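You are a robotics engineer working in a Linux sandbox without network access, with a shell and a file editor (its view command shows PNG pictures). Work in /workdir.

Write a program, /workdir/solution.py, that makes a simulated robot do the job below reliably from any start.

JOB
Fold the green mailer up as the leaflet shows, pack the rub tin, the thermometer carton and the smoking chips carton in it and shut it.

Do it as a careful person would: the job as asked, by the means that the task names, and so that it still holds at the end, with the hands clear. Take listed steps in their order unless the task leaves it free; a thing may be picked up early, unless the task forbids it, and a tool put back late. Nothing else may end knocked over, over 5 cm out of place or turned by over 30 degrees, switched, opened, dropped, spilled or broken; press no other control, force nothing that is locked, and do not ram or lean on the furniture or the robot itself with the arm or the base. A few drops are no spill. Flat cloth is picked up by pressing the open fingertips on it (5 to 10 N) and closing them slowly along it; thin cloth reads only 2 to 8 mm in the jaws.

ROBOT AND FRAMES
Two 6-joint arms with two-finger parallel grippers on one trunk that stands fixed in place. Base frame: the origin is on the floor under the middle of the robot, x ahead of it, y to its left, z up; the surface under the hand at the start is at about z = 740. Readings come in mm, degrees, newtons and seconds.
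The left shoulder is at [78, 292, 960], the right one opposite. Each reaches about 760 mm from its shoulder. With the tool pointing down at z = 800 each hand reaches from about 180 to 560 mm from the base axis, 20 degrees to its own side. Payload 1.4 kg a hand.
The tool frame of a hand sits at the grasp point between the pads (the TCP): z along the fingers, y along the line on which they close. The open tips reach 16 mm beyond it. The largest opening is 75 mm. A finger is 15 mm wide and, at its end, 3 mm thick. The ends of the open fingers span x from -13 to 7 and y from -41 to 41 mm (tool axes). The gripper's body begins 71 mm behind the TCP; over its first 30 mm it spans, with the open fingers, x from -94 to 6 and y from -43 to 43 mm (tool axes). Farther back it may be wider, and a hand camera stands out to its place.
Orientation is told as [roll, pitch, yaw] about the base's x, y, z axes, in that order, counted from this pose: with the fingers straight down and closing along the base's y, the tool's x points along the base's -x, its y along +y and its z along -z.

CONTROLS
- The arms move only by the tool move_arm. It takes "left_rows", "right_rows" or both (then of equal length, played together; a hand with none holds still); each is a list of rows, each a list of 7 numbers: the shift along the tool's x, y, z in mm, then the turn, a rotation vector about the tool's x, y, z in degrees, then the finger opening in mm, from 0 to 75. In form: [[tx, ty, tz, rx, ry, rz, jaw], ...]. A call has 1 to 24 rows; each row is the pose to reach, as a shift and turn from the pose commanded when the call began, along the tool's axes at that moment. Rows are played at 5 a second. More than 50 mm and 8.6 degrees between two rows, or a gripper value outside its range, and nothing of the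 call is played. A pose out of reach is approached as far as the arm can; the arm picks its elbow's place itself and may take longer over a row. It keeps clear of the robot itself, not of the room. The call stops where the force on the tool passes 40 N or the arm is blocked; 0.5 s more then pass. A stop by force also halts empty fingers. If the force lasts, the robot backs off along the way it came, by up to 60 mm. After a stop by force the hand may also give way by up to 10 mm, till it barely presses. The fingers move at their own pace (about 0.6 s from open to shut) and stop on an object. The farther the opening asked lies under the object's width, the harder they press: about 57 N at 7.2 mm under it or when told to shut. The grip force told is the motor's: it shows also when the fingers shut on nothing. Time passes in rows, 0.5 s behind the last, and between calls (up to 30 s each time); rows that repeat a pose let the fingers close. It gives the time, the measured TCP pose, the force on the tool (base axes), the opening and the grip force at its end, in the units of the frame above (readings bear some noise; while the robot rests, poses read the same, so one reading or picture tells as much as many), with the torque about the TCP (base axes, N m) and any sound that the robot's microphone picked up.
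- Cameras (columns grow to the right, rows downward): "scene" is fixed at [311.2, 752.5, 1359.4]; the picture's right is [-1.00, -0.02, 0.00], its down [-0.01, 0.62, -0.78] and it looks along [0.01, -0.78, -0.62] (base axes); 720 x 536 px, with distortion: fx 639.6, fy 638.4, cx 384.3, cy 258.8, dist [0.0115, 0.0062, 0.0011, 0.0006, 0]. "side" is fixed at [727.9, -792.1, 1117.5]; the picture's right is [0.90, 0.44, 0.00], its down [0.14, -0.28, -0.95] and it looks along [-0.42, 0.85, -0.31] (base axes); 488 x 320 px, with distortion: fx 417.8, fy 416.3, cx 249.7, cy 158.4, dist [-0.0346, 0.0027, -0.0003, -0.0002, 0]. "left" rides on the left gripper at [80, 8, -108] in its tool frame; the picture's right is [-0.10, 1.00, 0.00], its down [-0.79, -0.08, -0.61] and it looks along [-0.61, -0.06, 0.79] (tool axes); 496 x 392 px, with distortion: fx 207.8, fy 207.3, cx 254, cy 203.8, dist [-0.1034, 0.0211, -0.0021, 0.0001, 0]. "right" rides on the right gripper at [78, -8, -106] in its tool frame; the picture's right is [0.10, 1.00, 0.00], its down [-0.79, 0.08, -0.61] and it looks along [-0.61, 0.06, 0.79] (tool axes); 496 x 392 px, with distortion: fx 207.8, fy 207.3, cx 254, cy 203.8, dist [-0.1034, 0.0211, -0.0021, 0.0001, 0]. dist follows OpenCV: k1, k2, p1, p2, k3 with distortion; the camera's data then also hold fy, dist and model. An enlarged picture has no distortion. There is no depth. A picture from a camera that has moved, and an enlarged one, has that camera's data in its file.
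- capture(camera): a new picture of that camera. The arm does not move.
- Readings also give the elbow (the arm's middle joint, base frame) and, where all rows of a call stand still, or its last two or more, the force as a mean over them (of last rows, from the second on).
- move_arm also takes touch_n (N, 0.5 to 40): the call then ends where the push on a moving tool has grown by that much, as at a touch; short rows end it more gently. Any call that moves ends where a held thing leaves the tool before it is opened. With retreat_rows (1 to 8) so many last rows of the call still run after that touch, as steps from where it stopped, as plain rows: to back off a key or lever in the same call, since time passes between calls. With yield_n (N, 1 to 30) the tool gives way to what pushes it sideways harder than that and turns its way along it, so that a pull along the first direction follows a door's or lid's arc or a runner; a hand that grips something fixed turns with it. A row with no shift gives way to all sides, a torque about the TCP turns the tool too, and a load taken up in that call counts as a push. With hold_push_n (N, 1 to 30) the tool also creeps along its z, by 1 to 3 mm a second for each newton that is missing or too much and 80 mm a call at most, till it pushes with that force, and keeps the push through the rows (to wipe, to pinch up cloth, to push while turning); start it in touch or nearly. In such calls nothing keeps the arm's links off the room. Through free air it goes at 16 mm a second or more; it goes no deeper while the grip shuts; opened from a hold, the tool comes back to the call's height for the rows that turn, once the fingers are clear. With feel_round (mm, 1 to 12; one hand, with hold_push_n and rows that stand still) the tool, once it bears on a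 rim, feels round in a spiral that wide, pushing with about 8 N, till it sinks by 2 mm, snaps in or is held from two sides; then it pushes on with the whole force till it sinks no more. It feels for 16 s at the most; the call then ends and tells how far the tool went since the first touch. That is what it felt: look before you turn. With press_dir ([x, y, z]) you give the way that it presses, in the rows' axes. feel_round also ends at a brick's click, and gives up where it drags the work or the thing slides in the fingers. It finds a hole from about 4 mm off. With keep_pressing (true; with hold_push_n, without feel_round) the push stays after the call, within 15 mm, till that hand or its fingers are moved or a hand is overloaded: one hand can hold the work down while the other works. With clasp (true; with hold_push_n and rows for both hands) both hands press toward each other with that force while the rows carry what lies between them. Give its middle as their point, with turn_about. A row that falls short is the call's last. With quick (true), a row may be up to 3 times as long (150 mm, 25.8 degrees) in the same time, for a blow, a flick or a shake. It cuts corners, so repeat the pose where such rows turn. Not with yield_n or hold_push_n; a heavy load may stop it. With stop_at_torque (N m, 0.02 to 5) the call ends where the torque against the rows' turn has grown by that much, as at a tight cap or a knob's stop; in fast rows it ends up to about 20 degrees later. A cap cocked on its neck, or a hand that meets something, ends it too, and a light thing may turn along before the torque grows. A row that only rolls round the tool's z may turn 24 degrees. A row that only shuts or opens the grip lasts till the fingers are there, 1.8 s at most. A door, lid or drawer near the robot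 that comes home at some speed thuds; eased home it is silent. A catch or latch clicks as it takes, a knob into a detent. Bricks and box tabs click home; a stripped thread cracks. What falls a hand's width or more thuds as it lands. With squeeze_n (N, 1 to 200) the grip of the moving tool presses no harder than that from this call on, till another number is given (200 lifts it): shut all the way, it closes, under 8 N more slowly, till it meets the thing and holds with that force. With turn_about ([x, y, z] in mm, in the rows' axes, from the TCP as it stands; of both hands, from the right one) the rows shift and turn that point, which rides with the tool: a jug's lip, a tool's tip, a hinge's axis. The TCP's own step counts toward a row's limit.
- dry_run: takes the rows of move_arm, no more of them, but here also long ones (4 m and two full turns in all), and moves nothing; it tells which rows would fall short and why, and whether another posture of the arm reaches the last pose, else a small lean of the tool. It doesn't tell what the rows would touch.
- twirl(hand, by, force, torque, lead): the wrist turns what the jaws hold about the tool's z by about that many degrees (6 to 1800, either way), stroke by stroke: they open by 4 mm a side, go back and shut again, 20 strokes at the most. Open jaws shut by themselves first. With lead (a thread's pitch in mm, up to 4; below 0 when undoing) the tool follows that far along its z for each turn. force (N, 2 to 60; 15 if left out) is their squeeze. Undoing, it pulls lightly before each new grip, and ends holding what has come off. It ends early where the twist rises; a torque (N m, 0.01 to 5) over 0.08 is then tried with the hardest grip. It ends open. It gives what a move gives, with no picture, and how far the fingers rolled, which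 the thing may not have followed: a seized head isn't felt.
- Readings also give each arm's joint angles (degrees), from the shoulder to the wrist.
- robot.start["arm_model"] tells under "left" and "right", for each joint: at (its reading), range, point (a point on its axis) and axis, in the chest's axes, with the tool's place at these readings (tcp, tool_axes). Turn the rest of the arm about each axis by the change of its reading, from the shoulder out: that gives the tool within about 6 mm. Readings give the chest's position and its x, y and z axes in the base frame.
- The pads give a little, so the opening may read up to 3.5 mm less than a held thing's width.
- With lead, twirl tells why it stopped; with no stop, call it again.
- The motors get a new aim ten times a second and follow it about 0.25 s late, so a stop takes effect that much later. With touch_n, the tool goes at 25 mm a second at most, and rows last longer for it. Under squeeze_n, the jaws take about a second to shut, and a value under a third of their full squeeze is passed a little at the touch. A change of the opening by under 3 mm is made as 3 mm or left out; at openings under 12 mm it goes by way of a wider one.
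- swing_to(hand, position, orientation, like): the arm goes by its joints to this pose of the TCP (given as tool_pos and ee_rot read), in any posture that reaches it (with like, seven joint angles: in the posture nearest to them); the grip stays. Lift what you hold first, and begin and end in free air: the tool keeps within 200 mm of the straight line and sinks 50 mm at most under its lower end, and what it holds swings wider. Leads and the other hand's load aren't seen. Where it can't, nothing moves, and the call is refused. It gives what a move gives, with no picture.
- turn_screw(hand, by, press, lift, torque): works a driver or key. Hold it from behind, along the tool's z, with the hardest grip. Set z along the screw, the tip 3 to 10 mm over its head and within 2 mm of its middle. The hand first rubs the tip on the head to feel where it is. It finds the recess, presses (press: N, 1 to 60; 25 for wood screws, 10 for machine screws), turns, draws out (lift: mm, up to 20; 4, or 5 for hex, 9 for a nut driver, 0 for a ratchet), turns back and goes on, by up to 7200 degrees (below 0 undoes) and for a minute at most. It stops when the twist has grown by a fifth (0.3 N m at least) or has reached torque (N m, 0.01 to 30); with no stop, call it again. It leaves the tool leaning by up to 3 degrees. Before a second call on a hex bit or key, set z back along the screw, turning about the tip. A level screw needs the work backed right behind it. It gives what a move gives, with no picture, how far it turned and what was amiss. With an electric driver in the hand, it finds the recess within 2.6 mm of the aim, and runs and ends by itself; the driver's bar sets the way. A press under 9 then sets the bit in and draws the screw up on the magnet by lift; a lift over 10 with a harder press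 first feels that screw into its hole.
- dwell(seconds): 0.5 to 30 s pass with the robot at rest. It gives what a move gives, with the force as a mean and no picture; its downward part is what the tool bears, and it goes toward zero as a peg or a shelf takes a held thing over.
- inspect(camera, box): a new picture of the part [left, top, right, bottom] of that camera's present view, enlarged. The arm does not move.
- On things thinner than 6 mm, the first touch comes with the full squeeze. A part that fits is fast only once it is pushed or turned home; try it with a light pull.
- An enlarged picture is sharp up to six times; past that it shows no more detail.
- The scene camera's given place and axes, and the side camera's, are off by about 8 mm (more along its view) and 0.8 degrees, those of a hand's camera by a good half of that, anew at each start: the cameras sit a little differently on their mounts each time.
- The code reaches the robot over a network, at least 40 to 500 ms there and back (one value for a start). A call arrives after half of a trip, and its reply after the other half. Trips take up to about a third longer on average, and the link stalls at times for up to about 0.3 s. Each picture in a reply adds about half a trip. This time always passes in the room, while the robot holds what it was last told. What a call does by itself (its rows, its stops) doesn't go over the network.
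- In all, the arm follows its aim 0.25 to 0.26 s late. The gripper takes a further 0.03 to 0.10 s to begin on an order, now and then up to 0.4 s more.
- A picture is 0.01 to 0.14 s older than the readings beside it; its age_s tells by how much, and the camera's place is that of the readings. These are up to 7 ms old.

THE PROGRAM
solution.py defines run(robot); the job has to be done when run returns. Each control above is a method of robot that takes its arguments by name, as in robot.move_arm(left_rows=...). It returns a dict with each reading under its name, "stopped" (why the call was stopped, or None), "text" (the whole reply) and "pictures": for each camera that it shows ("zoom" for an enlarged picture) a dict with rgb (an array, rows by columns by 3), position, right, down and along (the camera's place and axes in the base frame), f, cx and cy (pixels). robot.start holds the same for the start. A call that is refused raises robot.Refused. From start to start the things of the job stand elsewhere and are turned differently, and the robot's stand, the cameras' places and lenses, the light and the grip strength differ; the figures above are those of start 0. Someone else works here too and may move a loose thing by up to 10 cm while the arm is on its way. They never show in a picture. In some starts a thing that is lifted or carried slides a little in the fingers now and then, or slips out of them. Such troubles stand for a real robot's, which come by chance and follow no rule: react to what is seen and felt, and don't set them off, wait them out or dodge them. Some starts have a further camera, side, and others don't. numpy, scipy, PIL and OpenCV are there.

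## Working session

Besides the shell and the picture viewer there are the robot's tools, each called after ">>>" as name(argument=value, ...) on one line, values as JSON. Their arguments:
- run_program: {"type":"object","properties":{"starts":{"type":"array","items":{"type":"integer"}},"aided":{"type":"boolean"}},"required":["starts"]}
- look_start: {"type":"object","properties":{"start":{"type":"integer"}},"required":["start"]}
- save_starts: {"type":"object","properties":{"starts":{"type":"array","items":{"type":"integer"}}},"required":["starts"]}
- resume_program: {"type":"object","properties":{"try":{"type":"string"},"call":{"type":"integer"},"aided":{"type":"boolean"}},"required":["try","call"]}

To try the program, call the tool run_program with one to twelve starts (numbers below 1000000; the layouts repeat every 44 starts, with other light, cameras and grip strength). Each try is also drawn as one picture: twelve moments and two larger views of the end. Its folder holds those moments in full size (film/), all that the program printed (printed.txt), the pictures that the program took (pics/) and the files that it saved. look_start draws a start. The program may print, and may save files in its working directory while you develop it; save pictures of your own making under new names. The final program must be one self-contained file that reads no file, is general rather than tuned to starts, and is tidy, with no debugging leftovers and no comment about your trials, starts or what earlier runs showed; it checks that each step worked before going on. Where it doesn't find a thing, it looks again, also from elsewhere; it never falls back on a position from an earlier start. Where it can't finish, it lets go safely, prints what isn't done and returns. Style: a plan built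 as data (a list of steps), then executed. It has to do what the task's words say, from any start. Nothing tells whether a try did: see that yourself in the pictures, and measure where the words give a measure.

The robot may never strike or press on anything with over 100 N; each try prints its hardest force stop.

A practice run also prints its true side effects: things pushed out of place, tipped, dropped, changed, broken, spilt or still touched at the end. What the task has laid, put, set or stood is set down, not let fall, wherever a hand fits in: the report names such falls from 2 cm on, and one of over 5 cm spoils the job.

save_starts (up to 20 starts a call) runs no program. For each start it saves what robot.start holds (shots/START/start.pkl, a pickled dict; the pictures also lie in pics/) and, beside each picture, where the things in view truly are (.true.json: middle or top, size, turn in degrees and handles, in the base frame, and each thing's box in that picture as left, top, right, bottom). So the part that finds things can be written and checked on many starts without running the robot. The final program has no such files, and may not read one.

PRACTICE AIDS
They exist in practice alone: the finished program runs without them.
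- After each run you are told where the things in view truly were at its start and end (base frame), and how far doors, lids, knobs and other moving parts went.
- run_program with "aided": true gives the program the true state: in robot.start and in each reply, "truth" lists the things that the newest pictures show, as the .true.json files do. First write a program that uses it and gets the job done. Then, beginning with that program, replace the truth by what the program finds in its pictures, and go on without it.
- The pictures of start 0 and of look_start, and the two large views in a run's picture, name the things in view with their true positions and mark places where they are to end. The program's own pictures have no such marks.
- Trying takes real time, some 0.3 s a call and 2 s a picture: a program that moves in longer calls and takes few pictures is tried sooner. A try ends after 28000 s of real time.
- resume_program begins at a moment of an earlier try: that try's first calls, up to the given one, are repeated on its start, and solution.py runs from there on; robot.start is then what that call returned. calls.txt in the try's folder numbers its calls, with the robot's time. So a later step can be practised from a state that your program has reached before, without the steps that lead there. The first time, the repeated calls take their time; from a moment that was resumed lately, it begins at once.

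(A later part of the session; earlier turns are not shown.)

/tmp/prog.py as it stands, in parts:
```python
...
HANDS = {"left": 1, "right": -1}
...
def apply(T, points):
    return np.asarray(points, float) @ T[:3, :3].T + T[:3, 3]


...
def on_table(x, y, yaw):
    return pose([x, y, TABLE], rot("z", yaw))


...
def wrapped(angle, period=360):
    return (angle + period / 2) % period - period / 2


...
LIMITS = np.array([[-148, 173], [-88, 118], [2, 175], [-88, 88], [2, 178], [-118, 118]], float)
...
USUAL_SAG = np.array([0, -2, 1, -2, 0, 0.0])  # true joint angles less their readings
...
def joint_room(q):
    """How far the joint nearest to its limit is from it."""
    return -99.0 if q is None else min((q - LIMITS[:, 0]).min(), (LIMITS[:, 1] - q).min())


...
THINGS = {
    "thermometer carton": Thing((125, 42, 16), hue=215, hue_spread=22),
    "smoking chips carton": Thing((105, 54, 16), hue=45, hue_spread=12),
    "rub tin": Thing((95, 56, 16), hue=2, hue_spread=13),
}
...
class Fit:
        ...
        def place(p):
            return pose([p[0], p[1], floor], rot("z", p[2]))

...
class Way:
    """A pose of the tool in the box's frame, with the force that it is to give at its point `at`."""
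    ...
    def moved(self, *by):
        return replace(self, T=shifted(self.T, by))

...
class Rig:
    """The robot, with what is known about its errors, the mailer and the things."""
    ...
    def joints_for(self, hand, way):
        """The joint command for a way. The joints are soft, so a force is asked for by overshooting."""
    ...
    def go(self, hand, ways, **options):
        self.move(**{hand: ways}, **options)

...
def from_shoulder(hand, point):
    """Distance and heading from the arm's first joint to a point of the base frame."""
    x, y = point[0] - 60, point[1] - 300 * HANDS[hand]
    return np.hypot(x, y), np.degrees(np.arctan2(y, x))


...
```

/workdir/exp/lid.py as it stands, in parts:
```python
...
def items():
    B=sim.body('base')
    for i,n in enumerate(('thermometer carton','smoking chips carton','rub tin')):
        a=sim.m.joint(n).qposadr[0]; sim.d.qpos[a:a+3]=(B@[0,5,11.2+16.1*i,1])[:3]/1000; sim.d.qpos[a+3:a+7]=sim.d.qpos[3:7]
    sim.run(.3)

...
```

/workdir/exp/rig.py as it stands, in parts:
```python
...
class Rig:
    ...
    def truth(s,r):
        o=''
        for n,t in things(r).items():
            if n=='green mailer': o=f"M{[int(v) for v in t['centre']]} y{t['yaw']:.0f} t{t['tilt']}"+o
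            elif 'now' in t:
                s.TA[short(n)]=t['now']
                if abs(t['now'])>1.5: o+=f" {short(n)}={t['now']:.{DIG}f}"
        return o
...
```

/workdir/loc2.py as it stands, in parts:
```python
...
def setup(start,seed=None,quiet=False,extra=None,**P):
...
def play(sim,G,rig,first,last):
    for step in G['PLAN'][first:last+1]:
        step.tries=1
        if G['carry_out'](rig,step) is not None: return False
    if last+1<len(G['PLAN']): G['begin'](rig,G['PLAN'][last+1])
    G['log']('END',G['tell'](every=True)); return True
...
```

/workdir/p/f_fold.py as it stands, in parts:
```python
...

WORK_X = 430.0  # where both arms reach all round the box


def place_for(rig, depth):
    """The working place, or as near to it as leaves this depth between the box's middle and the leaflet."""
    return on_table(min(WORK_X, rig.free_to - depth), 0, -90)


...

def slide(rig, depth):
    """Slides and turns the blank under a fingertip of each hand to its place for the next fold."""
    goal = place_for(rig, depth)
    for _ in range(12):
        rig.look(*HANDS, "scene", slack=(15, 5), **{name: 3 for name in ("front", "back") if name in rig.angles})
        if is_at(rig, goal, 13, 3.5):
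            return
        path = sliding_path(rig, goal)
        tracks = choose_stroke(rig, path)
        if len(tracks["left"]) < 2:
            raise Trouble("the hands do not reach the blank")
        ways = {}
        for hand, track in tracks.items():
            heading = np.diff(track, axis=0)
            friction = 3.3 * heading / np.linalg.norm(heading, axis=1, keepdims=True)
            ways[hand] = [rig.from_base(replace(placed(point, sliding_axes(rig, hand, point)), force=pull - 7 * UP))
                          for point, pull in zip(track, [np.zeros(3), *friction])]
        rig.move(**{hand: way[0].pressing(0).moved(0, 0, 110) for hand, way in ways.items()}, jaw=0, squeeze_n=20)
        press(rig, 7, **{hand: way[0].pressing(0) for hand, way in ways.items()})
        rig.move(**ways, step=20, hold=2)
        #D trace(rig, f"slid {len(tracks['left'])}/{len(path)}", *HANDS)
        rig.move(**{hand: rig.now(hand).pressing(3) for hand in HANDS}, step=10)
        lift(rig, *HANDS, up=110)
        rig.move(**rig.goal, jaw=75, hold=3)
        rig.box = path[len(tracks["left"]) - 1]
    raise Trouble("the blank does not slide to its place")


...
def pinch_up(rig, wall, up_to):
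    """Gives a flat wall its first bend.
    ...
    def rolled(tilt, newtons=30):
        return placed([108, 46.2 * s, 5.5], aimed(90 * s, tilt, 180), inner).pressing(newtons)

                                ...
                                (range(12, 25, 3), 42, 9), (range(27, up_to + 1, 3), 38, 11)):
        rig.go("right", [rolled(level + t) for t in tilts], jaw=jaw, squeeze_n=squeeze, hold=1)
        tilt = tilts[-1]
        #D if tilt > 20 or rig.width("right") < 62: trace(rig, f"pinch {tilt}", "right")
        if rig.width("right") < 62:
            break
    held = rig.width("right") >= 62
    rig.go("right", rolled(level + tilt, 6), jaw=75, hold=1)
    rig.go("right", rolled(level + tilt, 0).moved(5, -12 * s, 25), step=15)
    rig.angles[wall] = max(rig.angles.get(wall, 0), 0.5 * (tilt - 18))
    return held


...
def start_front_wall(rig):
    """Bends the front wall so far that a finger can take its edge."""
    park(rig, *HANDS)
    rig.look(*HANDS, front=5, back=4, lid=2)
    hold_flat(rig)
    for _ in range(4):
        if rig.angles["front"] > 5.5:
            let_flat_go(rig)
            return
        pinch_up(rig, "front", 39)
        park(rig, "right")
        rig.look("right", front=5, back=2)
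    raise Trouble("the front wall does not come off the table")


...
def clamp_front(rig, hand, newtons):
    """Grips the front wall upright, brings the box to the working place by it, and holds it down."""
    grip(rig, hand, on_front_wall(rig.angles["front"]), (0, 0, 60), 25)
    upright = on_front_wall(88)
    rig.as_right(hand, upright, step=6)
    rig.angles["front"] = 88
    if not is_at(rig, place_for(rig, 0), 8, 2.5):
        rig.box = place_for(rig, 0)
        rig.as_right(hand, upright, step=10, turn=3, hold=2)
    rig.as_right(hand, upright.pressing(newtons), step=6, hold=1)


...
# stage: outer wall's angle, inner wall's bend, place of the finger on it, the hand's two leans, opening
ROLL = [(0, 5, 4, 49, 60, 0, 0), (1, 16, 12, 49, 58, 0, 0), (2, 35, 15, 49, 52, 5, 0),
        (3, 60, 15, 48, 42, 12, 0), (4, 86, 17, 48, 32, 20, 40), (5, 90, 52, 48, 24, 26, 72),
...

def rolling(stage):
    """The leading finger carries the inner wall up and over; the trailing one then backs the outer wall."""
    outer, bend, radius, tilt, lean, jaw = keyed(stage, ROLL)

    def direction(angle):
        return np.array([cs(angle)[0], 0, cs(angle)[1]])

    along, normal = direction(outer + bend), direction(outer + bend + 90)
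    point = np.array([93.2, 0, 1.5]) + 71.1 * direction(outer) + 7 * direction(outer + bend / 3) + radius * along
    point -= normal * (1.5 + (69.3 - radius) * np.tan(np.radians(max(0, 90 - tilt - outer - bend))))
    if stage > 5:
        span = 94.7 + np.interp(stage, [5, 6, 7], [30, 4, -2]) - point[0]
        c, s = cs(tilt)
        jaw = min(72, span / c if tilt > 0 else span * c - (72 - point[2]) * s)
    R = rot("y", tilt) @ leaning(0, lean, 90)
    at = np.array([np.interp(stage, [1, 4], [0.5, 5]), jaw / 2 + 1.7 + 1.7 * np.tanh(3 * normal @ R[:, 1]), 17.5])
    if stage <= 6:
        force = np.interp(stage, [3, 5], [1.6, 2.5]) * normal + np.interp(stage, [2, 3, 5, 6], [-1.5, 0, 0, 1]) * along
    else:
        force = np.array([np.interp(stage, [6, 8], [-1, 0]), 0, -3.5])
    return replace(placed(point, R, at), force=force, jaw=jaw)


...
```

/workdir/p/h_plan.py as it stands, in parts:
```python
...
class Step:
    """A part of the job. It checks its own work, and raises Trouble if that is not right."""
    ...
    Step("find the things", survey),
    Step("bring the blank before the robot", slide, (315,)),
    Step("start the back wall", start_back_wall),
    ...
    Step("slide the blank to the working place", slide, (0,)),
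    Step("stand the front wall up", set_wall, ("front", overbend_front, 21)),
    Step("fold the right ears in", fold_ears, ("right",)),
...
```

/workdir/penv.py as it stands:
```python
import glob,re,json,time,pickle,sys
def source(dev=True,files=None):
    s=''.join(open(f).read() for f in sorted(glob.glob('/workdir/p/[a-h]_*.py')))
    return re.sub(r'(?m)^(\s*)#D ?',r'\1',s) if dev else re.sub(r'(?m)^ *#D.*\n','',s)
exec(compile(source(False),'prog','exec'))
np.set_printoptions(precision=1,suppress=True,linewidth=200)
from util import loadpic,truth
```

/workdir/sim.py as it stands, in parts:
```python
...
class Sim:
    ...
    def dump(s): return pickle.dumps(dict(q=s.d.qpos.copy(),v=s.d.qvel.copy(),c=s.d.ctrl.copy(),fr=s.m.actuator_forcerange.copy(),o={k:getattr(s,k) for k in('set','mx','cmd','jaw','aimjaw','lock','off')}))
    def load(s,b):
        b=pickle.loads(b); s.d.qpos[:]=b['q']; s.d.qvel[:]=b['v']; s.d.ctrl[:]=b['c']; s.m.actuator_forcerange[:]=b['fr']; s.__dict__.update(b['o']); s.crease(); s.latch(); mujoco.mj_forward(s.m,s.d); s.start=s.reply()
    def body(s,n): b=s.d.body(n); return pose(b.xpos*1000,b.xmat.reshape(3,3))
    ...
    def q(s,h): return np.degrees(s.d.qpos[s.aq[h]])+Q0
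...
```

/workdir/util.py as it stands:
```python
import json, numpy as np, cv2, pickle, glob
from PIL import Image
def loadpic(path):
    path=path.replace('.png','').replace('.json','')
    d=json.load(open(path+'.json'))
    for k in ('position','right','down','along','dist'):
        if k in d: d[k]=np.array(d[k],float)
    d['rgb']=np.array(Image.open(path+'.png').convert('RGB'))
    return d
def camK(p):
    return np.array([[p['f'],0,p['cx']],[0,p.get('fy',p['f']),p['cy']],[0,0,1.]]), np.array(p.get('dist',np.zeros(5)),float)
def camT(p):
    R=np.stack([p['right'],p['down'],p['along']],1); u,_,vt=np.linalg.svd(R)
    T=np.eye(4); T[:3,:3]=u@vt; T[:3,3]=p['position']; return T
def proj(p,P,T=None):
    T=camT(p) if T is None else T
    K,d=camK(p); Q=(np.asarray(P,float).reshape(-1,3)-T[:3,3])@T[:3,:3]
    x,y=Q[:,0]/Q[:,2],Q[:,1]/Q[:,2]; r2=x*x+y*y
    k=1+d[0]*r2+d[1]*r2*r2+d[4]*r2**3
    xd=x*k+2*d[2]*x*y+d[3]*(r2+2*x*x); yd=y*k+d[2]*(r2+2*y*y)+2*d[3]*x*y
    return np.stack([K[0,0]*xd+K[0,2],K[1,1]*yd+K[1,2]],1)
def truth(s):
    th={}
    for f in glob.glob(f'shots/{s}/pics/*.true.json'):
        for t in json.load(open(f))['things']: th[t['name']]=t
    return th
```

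```bash
cd /workdir && sed -n 27,29p sim.py | cut -c1-500; cat > tmp1.py <<'E'
exec(open('penv.py').read())
for st in np.arange(2,10.1,1):
    w=rolling(st); j=w.jaw/2
    P=[[-95,s*42,z] for s in(-1,1) for z in (-60,-83)]+[[-95,s*(j+k),-60] for s in(-1,1) for k in (0,26)]
    Q=apply(w.T,P); print(st,round(w.jaw),*[q.round().astype(int) for q in Q[[0,2,5,7]]])
E
python3 tmp1.py
```

```text
    for sg in (-1,1):
        for i in range(3):
            ks=[i,i+1] if i<2 else [2,3,4]; mesh(f'f{sg}{i}',[[x,sg*y,Z[k]] for k in ks for x in (X0[k],6.5) for y in (0,TH[k])])
2.0 0 [285  90 100] [233  90 167] [275  90 113] [243  90 154]
3.0 0 [244  80 157] [181  80 213] [232  80 167] [193  80 202]
4.0 40 [201  67 183] [130  67 227] [204  67 181] [126  67 229]
5.0 72 [174  56 181] [ 97  56 215] [192  56 173] [ 79  56 223]
6.0 60 [142  52 169] [ 62  52 192] [156  52 165] [ 48  52 196]
7.0 49 [124  52 160] [ 41  52 170] [133  52 159] [ 32  52 171]
8.0 36 [117  52 150] [ 33  52 150] [119  52 150] [ 30  52 150]
9.0 25 [116  52 144] [ 32  52 136] [113  52 143] [ 36  52 137]
10.0 13 [120  52 140] [ 37  52 129] [111  52 138] [ 46  52 130]
```

```bash
cd /workdir && python3 - <<'E'
s=open('p/f_fold.py').read()
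a=s.index('ROLL = ['); b=s.index('def rolling')
s=s[:a]+'''ROLL = [(0, 5, 4, 49, 60, 0, 0), (1, 16, 12, 49, 58, 0, 0), (2, 35, 15, 49, 52, 6, 0),
        (3, 60, 15, 48, 42, 15, 0), (4, 86, 17, 48, 32, 25, 40), (5, 90, 52, 48, 24, 32, 72),
        (6, 90, 92, 49, 16, 32, 0), (7, 90, 120, 51, 7, 32, 0), (8, 90, 145, 53, 0, 32, 0),
        (9, 90, 165, 55, -5, 32, 0), (10, 90, 180, 57, -7, 32, 0)]


'''+s[b:]
s=s.replace("point = np.array([93.2, 0, 1.5]) + 71.1","point = np.array([93.2, -5, 1.5]) + 71.1")
open('p/f_fold.py','w').write(s)
E
time python3 loc2.py s12 12 17
```

```text
## 12 roll the right side over t=0 {x=430 yaw=-90 fw=88 bw=87 rfe=91 rbe=88 lfe=90 lbe=87}
  tipped r 266,-1,11 e 1,-1,-1 F 1,0,0 w0 {x=436 y=4 yaw=-87 tilt=8 lfe=87 low=8}
  roll 4 r 83,-9,129 e -5,-4,2 F 1,1,1 w40 {x=433 tilt=0 rbe=90 row=90 rwt=6 riw=5 lbe=89 low=0}
  roll 7 r 48,-11,50 e 5,-6,-4 F 2,-2,4 w49 {rwt=92 riw=31}
   >> sound: click r
  roll 10 r 85,-8,26 e -1,-3,7 F 2,-3,10 w14 {rwt=90 riw=91}
  squeezed r 85,-11,24 e 0,-6,5 F 2,-4,14 w15 {x=431 lfe=89} <Lroot+|llw:.2>
## 13 roll the left side over t=51 {riw=89 lbe=86} <Rroot+|fw:7 Lroot+|llw:.3>
  tipped l -266,-1,12 e -1,-1,0 F -1,0,0 w-0 {y=0 tilt=9}
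  roll 4 l -85,-5,129 e 3,0,2 F -1,2,1 w40 {y=2 tilt=0 lbe=90 low=90 lwt=5 liw=5}
  roll 7 l -49,-6,52 e -5,-1,-1 F -3,-1,4 w49 {lwt=91 liw=28}
   >> sound: click l
  roll 10 l -86,-4,27 e -1,1,8 F -2,-2,9 w14 {liw=91}
  squeezed l -87,-5,25 e -1,0,6 F -2,-1,13 w14 {}
## 14 bend the lid's flap t=96 {lwt=89 liw=89}
  bent l -49,23,176 e -1,0,-5 F 0,0,6 w3 {x=433 tilt=4 l=5 tf=79}
## 15 start the lid's wings t=115 {tilt=0 l=-0 tf=40}
  bent l -79,17,127 e 0,0,0 F -1,0,1 w3 r 80,16,127 e 1,-1,-1 F 1,-1,1 w3 {tf=36 rlw=94 llw=94}
## 16 fold the lid's wings t=137 {rlw=47 llw=47}
  wings l -50,44,118 e -8,3,0 F -5,-1,1 w14 r 49,43,118 e 8,2,-1 F 4,-2,1 w14 {rlw=162 llw=163}
## 17 shut the lid t=158 {x=437 rlw=89 llw=89}
  push r 1,-3,162 e 1,-6,3 F 2,-4,4 w60 {bw=89 l=8 tf=96}
  wedge 25 r 1,39,148 e 1,-10,1 F 2,-4,5 w41 {l=10 tf=117}
  turn 33 r 1,3,122 e 1,-14,-16 F -1,-1,4 w41 {l=44}
  turn 55 r 2,-14,101 e 2,-9,-18 F -1,1,3 w42 {x=439 y=0 l=66}
  second l -50,-11,104 e -2,-4,-3 F 0,0,4 w-0 {y=-3 yaw=-89}
  let go l -51,-6,106 e -3,1,-1 F 0,0,4 w-0 {x=444 fw=85 l=64 tf=103}
  pressed l -54,-18,71 e -6,-3,-8 F 0,1,8 w-0 {x=442 y=-0 l=91 tf=88 rlw=91 llw=91}
END {x=437 yaw=-91 fw=85 bw=91 l=91 tf=89 rfe=90 rbe=90 rlw=91 row=89 rwt=89 riw=89 lfe=90 lbe=90 llw=91 low=89 lwt=89 liw=89}
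real 42 sim 224
real	0m42.918s
user	0m42.728s
sys	0m0.064s
```

```bash
cd /workdir && grep -n "X0=\|TH=\|Z=" sim.py | cut -c1-250; cat > tmp2.py <<'E'
from loc2 import *
sim,G,rig=setup("x=430,y=0,yaw=-90,free=800",seed=1,quiet=True)
PTS={}; step=[0]; run0=sim.run
def hook(*a,**k):
    return run0(*a,**k)
lat=sim.latch
def latch():
    lat()
    for h in SG:
        T=sim.body(h+'tool'); j=sim.jaw[h]/2
        P=[[x,s*y,z] for s in(-1,1) for x,y,z in ((-95,42,-60),(6,42,-60),(-95,42,-83),(6,42,-83),(6,j+3,17),(-7,j+3,17),(6,j+26,-60),(-95,j+26,-60),(-40,j+12,-15),(100,19,-108),(100,19,-130))]
        Q=G['apply'](T,P); Q=Q[Q[:,2]<740+24]
        if len(Q): PTS.setdefault((step[0],h),[]).append(Q[:,:2])
sim.latch=latch
for k in range(4,14):
    step[0]=k; ok=play(sim,G,rig,k,k); print(k,ok,[l for l in sim.lines if 'TROUB' in l][-1:])
pickle.dump(PTS,open('/workdir/loc/low.pkl','wb'))
for k,v in PTS.items():
    v=np.vstack(v); X=-v[:,1]; Y=v[:,0]-430; print(k,'X',X.min().round(),X.max().round(),'Y',Y.min().round(),Y.max().round(), 'beyond250 Y',*( [Y[abs(X)>250].min().round(),Y[abs(X)>250].max().round()] if (abs(X)>250).any() else []))
E
time python3 tmp2.py
```

```text
26:    Z=[17.5,-12,-35,-50,-60]; X0=[-5.5,-34,-58,-95,-95]; TH=[3.2,6.5,17,25,26]
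4 False ['  TROUBLE the right arm does not reach [517. -106. 828.] {}']
5 False ['  TROUBLE force {x=370 y=27 yaw=-69}']
6 False ['  TROUBLE the right arm does not reach [344. -97. 782.] {}']
7 False ['  TROUBLE the right arm does not reach [600. -143. 827.] {x=438 y=16 yaw=-72 fw=15 rfe=-0}']
8 False ['  TROUBLE the hands do not reach the blank {x=356 y=-4 yaw=-70} <Ltip+|table:24>']
9 False ['  TROUBLE force {x=360}']
10 False ['  TROUBLE force {}']
11 False ['  TROUBLE the right arm does not reach [242. -62. 815.] {}']
12 False ['  TROUBLE the left arm does not reach [336. 141. 851.] {}']
13 False ['  TROUBLE the right arm does not reach [409. -30. 850.] {}']
(4, 'left') X -263.0 -204.0 Y -91.0 37.0 beyond250 Y -91.0 15.0
(5, 'left') X -279.0 -180.0 Y -163.0 24.0 beyond250 Y -163.0 -4.0
(5, 'right') X 54.0 160.0 Y -150.0 28.0 beyond250 Y
(6, 'left') X -291.0 -205.0 Y -241.0 -95.0 beyond250 Y -241.0 -113.0
(6, 'right') X 81.0 123.0 Y -146.0 -61.0 beyond250 Y
(7, 'right') X 87.0 137.0 Y -101.0 -17.0 beyond250 Y
(7, 'left') X -283.0 -199.0 Y -169.0 -22.0 beyond250 Y -169.0 -43.0
(8, 'left') X -294.0 -199.0 Y -240.0 -124.0 beyond250 Y -206.0 -124.0
(8, 'right') X 127.0 213.0 Y -10.0 52.0 beyond250 Y
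(9, 'left') X -268.0 -173.0 Y -259.0 -109.0 beyond250 Y -186.0 -157.0
(9, 'right') X 1.0 29.0 Y -93.0 -63.0 beyond250 Y
real	1m49.779s
user	1m49.137s
sys	0m0.089s
```

```bash
cd /workdir && cat > tmp3.py <<'E'
exec(open('penv.py').read())
for s in range(44):
    t=truth(s); m=t.get('green mailer'); o=f"{s}: "+(f"B {m['centre'][0]:.0f},{m['centre'][1]:.0f},{m['yaw']:.0f}" if m else '')
    for n,h in zip(THINGS,('right','left','left')):
        if n in t:
            c=t[n]['centre']; d,hd=from_shoulder(h,c); o+=f" {c[0]:.0f},{c[1]:.0f}/{wrapped(t[n]['yaw']-hd,180):.0f}"+(f"!{d:.0f}" if d>490 or d<230 else '')
        else: o+=' -'
    print(o,end=' | ' if s%2==0 else '\n')
E
python3 tmp3.py
```

```text
0: B 237,-20,-95 254,-349/-42!200 482,179/-19 345,331/10 | 1: B 424,-62,-173 346,-357/-23 398,368/-13 533,311/-35
2: B 379,-186,-87 522,-478/89!495 507,61/87!507 635,91/56!612 | 3: B 305,-57,-110 449,-352/82 393,271/-51 243,347/32!189
4: B 239,-24,-92 484,-279/81 312,316/-85 479,224/-23 | 5: B 408,-20,-106 567,-343/-43!509 638,296/67!578 326,375/58
6: B 299,-128,-100 543,-355/65 447,323/4 225,258/14!170 | 7: B 278,-39,-107 441,-298/-89 493,213/-33 231,351/-66!178
8: B 340,16,-67 501,-294/-62 465,289/-61 262,367/-65!213 | 9: B 403,-127,-66 482,-491/-41 588,225/42!533 395,237/9
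10: B 321,66,-118 447,-229/72 542,378/-73 374,375/53 | 11: B 235,30,-94 414,-285/54 439,199/-33 406,345/-61
12: B 333,211,-126 495,-204/58 253,457/59 553,440/-41!512 | 13: B 292,-29,-78 293,-405/83 458,258/-24 323,328/40
14: B 256,-102,-100 451,-384/70 460,131/36 301,252/-43 | 15: B 332,-63,-109 498,-313/35 538,327/73 568,188/45!520
16: B 384,6,-92 599,-280/-84!539 612,310/39!552 377,312/56 | 17: B 414,46,-68 446,-291/-21 634,373/15!579 495,419/49
18: B 239,58,-84 470,-213/30 456,298/-29 320,382/82 | 19: B 453,9,-97 571,-244/-54!514 648,390/-46!595 361,364/-67
20: B 420,-9,91 340,-394/79 392,338/50 220,265/31!164 | 21: B 467,43,-144 528,-385/-39 547,363/9!491 479,256/44
22: B 248,-113,-98 338,-496/-86 401,115/-65 295,186/-75 | 23: B 471,-160,88 344,-421/-12 377,250/-16 510,183/15
24: B 549,-114,69 534,-365/39 516,309/34 469,206/17 | 25: B 225,-120,-91 318,-462/-10 458,130/-52 297,227/48
26: B 360,74,-95 400,-317/85 541,381/28 304,475/-34 | 27: B 400,2,-159 260,-434/53 393,253/-40 242,212/-83!202
28: B 431,-2,-108 608,-301/2!548 489,343/-58 330,348/67 | 29: B 479,-1,-139 437,-363/-11 571,257/-13!513 391,256/55
30: B 414,30,-35 369,-343/-7 432,364/-75 310,347/75 | 31: B 276,-13,-113 375,-365/67 459,306/-53 302,360/-41
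32: B 485,-22,-145 559,-474/-32!528 484,209/56 300,120/85 | 33: B 307,28,-63 453,-475/17 508,296/-49 325,252/29
34: B 307,73,-72 393,-285/-70 391,424/5 503,293/51 | 35: B 547,-136,109 445,-385/-10 404,158/-46 639,146/43!599
36: B 415,-57,-122 544,-376/-10 384,296/-81 372,167/32 | 37: B 407,-64,-104 591,-482/-56!561 602,124/-40!570 506,282/-77
38: B 402,-108,-91 522,-451/57 603,112/50!575 432,202/87 | 39: B 298,-99,-70 269,-343/-76!213 348,167/-72 203,327/53!146
40: B 295,-52,-71 339,-403/7 562,216/61!509 358,272/-27 | 41: B 397,-29,-113 469,-393/-30 480,288/82 361,362/-56
42: B 370,84,-69 439,-332/-3 560,301/44!500 405,456/-67 | 43: B 275,15,-118 379,-288/-87 442,333/-2 223,328/-60!165
```

```bash
cd /workdir && python3 - <<'E'
s=open('tmp2.py').read()
s=s.replace('x=430,y=0,yaw=-90,free=800','x=365,y=0,yaw=-90,free=680').replace("for k in range(4,14):\n","""WAYS={}; rf=G['Rig'].rows_for
def rows_for(s,hand,ways,*a):
    for w in ways: WAYS.setdefault((step[0],hand),[]).append(dict(w.__dict__))
    return rf(s,hand,ways,*a)
G['Rig'].rows_for=rows_for
for k in range(4,18):
""").replace("print(k,ok,[l for l in sim.lines if 'TROUB' in l][-1:])","\n    if not ok: print(k,sim.lines[-4:]); break").replace("pickle.dump(PTS,","pickle.dump((PTS,WAYS),").replace("    v=np.vstack(v); X=-v[:,1]; Y=v[:,0]-430;","    v=np.vstack(v); X=-v[:,1]; Y=v[:,0]-(365 if k[0]<8 else 430);")
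open('tmp2.py','w').write(s)
E
time python3 tmp2.py; cat > tmp3.py <<'E'
exec(open('penv.py').read())
PTS,WAYS=pickle.load(open('loc/low.pkl','rb'))
rig=Rig.__new__(Rig); rig.sag={h:USUAL_SAG for h in HANDS}; rig.drift={h:np.zeros(3) for h in HANDS}
xs=(300,330,360,385,410,430,450,470); print(xs)
for (k,h),ws in WAYS.items():
    if k in (5,8): continue
    o=[]
    for x in xs:
        worst=(99,0,0)
        for y,yaw in ((12,3),(-12,-3),(12,-3),(-12,3)):
            rig.box=on_table(x,y,-90+yaw)
            for w in ws[::2]:
                q=rig.joints_for(h,Way(**w)); r=joint_room(q)
                if r<worst[0]: worst=(r,0 if q is None else np.minimum(q-LIMITS[:,0],LIMITS[:,1]-q).argmin()+1,w['T'][:3,3])
        o.append(f"{worst[0]:.0f}"+(f"j{worst[1]}"if worst[0]<6 else ''))
        if x==430: at=worst[2]
    print(k,h[0],*o,np.round(at))
E
python3 tmp3.py
```

```text
6 ['## 6 start the front wall t=77 {}', '  pinch 24 r 107,-45,-3 e -1,1,-9 F 0,-1,29 w70 {fw=25} <Rtip+|table:16>', '  pinch 39 r 106,-41,-6 e -2,5,-12 F 1,-4,30 w69 {fw=40}', '  TROUBLE the right arm does not reach [372. -113. 807.] {fw=16}']
(4, 'left') X -218.0 -203.0 Y -42.0 37.0 beyond250 Y
(4, 'right') X 56.0 230.0 Y 2.0 306.0 beyond250 Y
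(5, 'left') X -216.0 -203.0 Y -7.0 68.0 beyond250 Y
(5, 'right') X 201.0 216.0 Y -3.0 69.0 beyond250 Y
(6, 'left') X -262.0 -204.0 Y -21.0 105.0 beyond250 Y -21.0 68.0
(6, 'right') X 67.0 115.0 Y -63.0 43.0 beyond250 Y
(300, 330, 360, 385, 410, 430, 450, 470)
4 l 25 28 28 28 27 25 23 21 [-183.  -38.  167.]
4 r 29 29 29 23 -99j0 -99j0 -99j0 -99j0 [108.  86.  32.]
6 l 21 22 22 22 22 22 22 21 [-252.   -9.   57.]
6 r 9 4j4 -3j4 -9j4 -19j4 -99j0 -99j0 -99j0 [102. -38.  80.]
real	0m18.039s
user	0m18.081s
sys	0m0.071s
```

```bash
cd /workdir; ls exp; grep -n "pinch" exp/e2[0-9].py | cut -c1-260 | head
```

```text
base.py
cal.py
e1.py
e10.py
e11.py
e12.py
e13.py
e14.py
e15.py
e16.py
e17.py
e18.py
e18a.py
e18b.py
e19.py
e19a.py
e2.py
e20.py
e20a.py
e21.py
e22.py
e23.py
e24.py
e25.py
e26.py
e27.py
e28.py
e29.py
e3.py
e30.py
e4.py
e5.py
e6.py
e7.py
e8.py
e9.py
fit.py
kin.py
lid.py
model.py
ops.py
rig.py
s17.py
s18.py
s19.py
s20.py
t.py
vis.py
exp/e20.py:17:def pinches(b):
exp/e20.py:19:    pinch(b,'right',[108,-120],-90,180,36); b.to(right=[shifted(b.goal['right'],[5,10,25]),hand([150,0,70],0,0,180)],step=15); b.A['fw']=13
exp/e20.py:21:    pinch(b,'right',[108,120],90,180,48,fw=3)
exp/e20.py:40:    b=Rig(robot,STATE); pinches(b); walls(b); rest(b)
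exp/e21.py:18:def pinches(b):
exp/e21.py:20:    pinch(b,'right',[108,-120],-90,180,36); b.to(right=[shifted(b.goal['right'],[5,10,25]),hand([150,0,70],0,0,180)],step=15); b.A['fw']=13
exp/e21.py:22:    pinch(b,'right',[108,120],90,180,48,fw=3)
exp/e21.py:41:    b=Rig(robot,STATE); pinches(b); walls(b); rest(b)
exp/e22.py:18:def pinches(b):
exp/e22.py:20:    pinch(b,'right',[108,-120],-90,180,36); b.to(right=[shifted(b.goal['right'],[5,10,25]),hand([150,0,70],0,0,180)],step=15); b.A['fw']=13
```

```bash
cd /workdir && sed -n 1,23p exp/e22.py | cut -c1-260
```

```text
MUTE=r'[LR](tip|mid).\|(fw|base|.iw)'
def park(b,h): go(b,h,lean([175,-30,135],-15,0,160),hold=3)
def ears(b):
    for h,o in (('right','left'),('left','right')):
        b.look(o,fw=5); clamp(b,o); log('clamp',b.rel(o)); b.look(h,bw=5,l=3,**{h[0]+'fe':10,h[0]+'be':10})
        ear(b,h,1); ear(b,h,-1); park(b,h); b.A.update({h[0]+'fe':88,h[0]+'be':85}); b.look(h,bw=5)
        unclamp(b,o); park(b,o); b.A['fw']=86; b.save('ears'+h[0])
def roll(b,h,o):
    b.look(o,fw=5,bw=8,l=3); earclamp(b,o); log('earclamp',b.rel(o),b.ang(o)); b.pic(az=180); b.at=45; under(b,h,o); b.save('under'+h[0]); t0=.3
    for t in (2,4,5,6,7,8,9,10):
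        ws=side(h,[SW(x) for x in np.arange(t,t0,-1/3)[::-1]]); b.to(**{h:ws},step=14,hold=1); t0=t; log(t,b.rel(h,ws[-1].pt),b.ang(h))
        if t in(6,9): log(b.ang('scene'))
    T=ws[-1].T; b.save('rolled'); b.to(**{h:T},jaw=0,hold=3,squeeze_n=8); log(b.rel(h),b.ang(h))
    for fx,fz in ((0,8),(0,16),(6,16),(6,24),(0,0)): b.to(**{h:Way(T,[-SG[h]*fx,0,-fz])},step=5,hold=1); log(fx,fz,b.rel(h),b.ang(h))
    b.to(**{h:b.now(h)},jaw=40,hold=2); lift(b,h,90); park(b,h); log(b.ang(h),'|',b.ang('scene')); b.save('side'+h[0])
def rest(b):
    lift(b,'left',70); park(b,'left'); ears(b); roll(b,'right','left')
def pinches(b):
    b.to(left=lean([-210,0,110],30,0,0),right=lean([130,-60,90],0,0,150))
    pinch(b,'right',[108,-120],-90,180,36); b.to(right=[shifted(b.goal['right'],[5,10,25]),hand([150,0,70],0,0,180)],step=15); b.A['fw']=13
    b.look('left',fw=4); hold(b,'left'); log(b.ang('right')); b.save('g')
    pinch(b,'right',[108,120],90,180,48,fw=3)
    b.to(right=[shifted(b.goal['right'],[5,-15,25]),hand([170,40,70],120,48,130)],step=15); b.A['bw']=13; b.save('h')
```

```bash
cd /workdir && python3 - <<'E'
s=open('p/f_fold.py').read()
s=s.replace('''WORK_X = 430.0  # where both arms reach all round the box


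def place_for(rig, depth):
    """The working place, or as near to it as leaves this depth between the box's middle and the leaflet."""
    return on_table(min(WORK_X, rig.free_to - depth), 0, -90)
''','''# Places for the box's middle: the best x for the arms, and the depth needed between it and the leaflet.
BACK_PLACE, FRONT_PLACE, SWING_PLACE, WORK_PLACE = (340, 315), (340, 245), (420, 245), (430, 0)


def place_for(rig, place):
    return on_table(min(place[0], rig.free_to - place[1]), 0, -90)
''')
s=s.replace('''def slide(rig, depth):''','''def slide(rig, place):''').replace("goal = place_for(rig, depth)","goal = place_for(rig, place)").replace("place_for(rig, 0)","place_for(rig, WORK_PLACE)")
s=s.replace('pinch_up(rig, "front", 39)','pinch_up(rig, "front", 36)').replace('''    rig.go("right", rolled(level + tilt, 0).moved(5, -12 * s, 25), step=15)
''','''    rig.go("right", rolled(level + tilt - 4, 0).moved(5, -12 * s, 25), step=15)
''')
open('p/f_fold.py','w').write(s)
s=open('p/h_plan.py').read()
a=s.index('    Step("bring the blank'); b=s.index('    Step("stand the front')
s=s[:a]+'''    Step("bring the blank before the robot", slide, (BACK_PLACE,)),
    Step("start the back wall", start_back_wall),
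    Step("bring the front wall into reach", slide, (FRONT_PLACE,)),
    Step("start the front wall", start_front_wall),
    Step("make room for the lid to swing", slide, (SWING_PLACE,)),
    Step("stand the back wall up", set_wall, ("back", overbend_back, 15)),
    Step("slide the blank to the working place", slide, (WORK_PLACE,)),
'''+s[b:]
open('p/h_plan.py','w').write(s)
s=open('tmp2.py').read()
s=s.replace('x=365,y=0,yaw=-90,free=680','x=340,y=0,yaw=-90,free=800').replace('range(4,18)','range(4,19)').replace("(365 if k[0]<8 else 430)","(340 if k[0]<8 else 425)")
open('tmp2.py','w').write(s)
s=open('tmp3.py').read().replace("(5,8)","(5,7,9)").replace("(300,330,360,385,410,430,450,470)","(300,325,340,355,385,410,430,450,470)")
open('tmp3.py','w').write(s)
E
time python3 tmp2.py; python3 tmp3.py
```

```text
11 ['  ear r 111,87,27 e 58,45,4 F 15,0,4 w-0 {x=421 y=31 yaw=-82 bw=99 rfe=76 rbe=13}', '  ear r 74,60,25 e 21,19,2 F 6,-2,3 w-0 {x=416 y=24 yaw=-84 bw=76 rfe=81 rbe=147} <Lwrist|tf:.4 Rroot+|rfe:.3 Rroot-|rfe:.10>', '  ear r 59,-46,22 e 6,-3,3 F 4,1,3 w-0 {x=410 y=12 yaw=-87 bw=88 rfe=163 rbe=80} <Rroot-|rfe:2>', '  TROUBLE the right ears do not stay in {y=9 rfe=89 rbe=66}']
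(4, 'left') X -219.0 -203.0 Y -42.0 37.0 beyond250 Y
(4, 'right') X 56.0 230.0 Y 3.0 305.0 beyond250 Y
(6, 'left') X -219.0 -202.0 Y -41.0 40.0 beyond250 Y
(6, 'right') X 99.0 116.0 Y -129.0 -34.0 beyond250 Y
(7, 'left') X -216.0 -203.0 Y -5.0 83.0 beyond250 Y
(7, 'right') X 202.0 216.0 Y -6.0 83.0 beyond250 Y
(8, 'left') X -216.0 -202.0 Y -49.0 32.0 beyond250 Y
(8, 'right') X 30.0 42.0 Y -48.0 -34.0 beyond250 Y
(10, 'left') X -216.0 -202.0 Y -44.0 35.0 beyond250 Y
(10, 'right') X -24.0 -4.0 Y -146.0 18.0 beyond250 Y
(11, 'right') X 43.0 136.0 Y -85.0 93.0 beyond250 Y
(11, 'left') X -108.0 -63.0 Y -112.0 -68.0 beyond250 Y
(300, 325, 340, 355, 385, 410, 430, 450, 470)
4 l 25 28 28 28 28 27 25 23 21 [-183.  -38.  167.]
4 r 29 29 29 29 23 -99j0 -99j0 -99j0 -99j0 [108.  86.  32.]
6 l 25 28 28 28 28 27 25 23 21 [-183.  -38.  167.]
6 r 26 23 20 17 12 6 1j4 -6j4 -99j0 [108. -70.  40.]
8 l 25 28 28 28 28 27 25 23 21 [-183.  -38.  167.]
8 r 23 28 29 29 29 25 -99j0 -99j0 -99j0 [163. 209. 120.]
10 l 25 28 28 28 28 27 25 23 21 [-183.  -38.  167.]
10 r 26 27 28 29 29 27 25 23 21 [183. -38. 167.]
11 l 32 31 31 30 29 27 25 23 21 [-183.  -38.  167.]
11 r -8j6 -1j6 2j6 5j6 10 13 14 -99j0 -99j0 [196. -37. 215.]
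real	0m52.620s
user	0m52.274s
sys	0m0.061s
```

```bash
cd /workdir && sed -i 's/ws\[::2\]/ws/' tmp3.py && python3 tmp3.py | grep " r"; python3 loc2.py "x=340,y=0,yaw=-90,free=800" 4 11 seed=1 | cut -c1-170
```

```text
4 r 10 15 18 20 14 -99j0 -99j0 -99j0 -99j0 [108.  86.  88.]
6 r 22 19 16 14 9 4j4 -1j4 -8j4 -99j0 [112. -60.  64.]
8 r 23 28 29 29 29 25 -99j0 -99j0 -99j0 [163. 209. 120.]
10 r 24 25 25 26 29 27 25 23 21 [183. -38. 167.]
11 r -8j6 -1j6 2j3 3j4 1j4 -1j4 -3j4 -99j0 -99j0 [196. -37. 285.]
## 4 start the back wall t=1 {x=340 yaw=-90}
  pinch 24 r 110,37,-3 e 2,-9,-9 F -2,2,29 w70 {bw=24 l=-2} <Rtip-|table:20>
  pinch 51 r 112,35,-8 e 4,-11,-13 F -1,1,29 w68 {bw=52 low=-2}
  swung r 51,-31,174 e 3,10,0 F 0,3,0 w-0 {tilt=4 bw=115 l=7 low=2}
## 5 bring the front wall into reach t=65 {tilt=0 bw=49 l=-0 low=0}
## 6 start the front wall t=65 {}
  pinch 24 r 107,-45,-1 e -1,2,-6 F 0,-2,29 w71 {fw=25 rfe=2} <Rtip+|table:16>
  pinch 36 r 106,-41,-3 e -2,5,-9 F 1,-2,30 w70 {fw=37}
## 7 make room for the lid to swing t=100 {fw=13 bw=47 rfe=-0}
  slid 7/7 l -211,82,6 e -1,1,1 F 0,-5,9 w-0 r 211,82,6 e 1,1,1 F 0,-5,8 w0 {x=421}
## 8 stand the back wall up t=112 {}
  swung r 51,-60,155 e 3,9,1 F 1,3,0 w-0 {bw=124 l=7}
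  bear 15 3 r 47,-47,8 e 9,-20,-25 F -4,6,6 w0 {x=418 fw=8 bw=174 l=3 rbe=-26 lbe=-27}
## 9 slide the blank to the working place t=163 {fw=10 bw=98 rbe=-8 lbe=-9} <Rplate|l:.7 Rplate|rlw:1>
## 10 stand the front wall up t=163 {}
  bear 21 3 r 0,17,6 e 6,2,-22 F -5,1,8 w-0 {x=427 y=-2 fw=174 bw=93 l=0 rfe=-26 lfe=-26}
## 11 fold the right ears in t=205 {x=425 yaw=-88 fw=96 rfe=-8 lfe=-8}
  ear r 106,85,28 e 53,43,5 F 12,1,3 w-0 {y=23 yaw=-83 fw=90 bw=102 rbe=-0}
  ear r 50,-38,22 e -3,5,2 F 0,3,0 w-0 {x=417 y=16 yaw=-88 bw=91 rfe=140 rbe=-7}
  ear r 111,87,27 e 58,45,4 F 15,0,4 w-0 {x=421 y=31 yaw=-82 bw=99 rfe=76 rbe=13}
  ear r 74,60,25 e 21,19,2 F 6,-2,3 w-0 {x=416 y=24 yaw=-84 bw=76 rfe=81 rbe=147} <Lwrist|tf:.4 Rroot+|rfe:.3 Rroot-|rfe:.10>
  ear r 59,-46,22 e 6,-3,3 F 4,1,3 w-0 {x=410 y=12 yaw=-87 bw=88 rfe=163 rbe=80} <Rroot-|rfe:2>
  TROUBLE the right ears do not stay in {y=9 rfe=89 rbe=66}
real 52 sim 304
```

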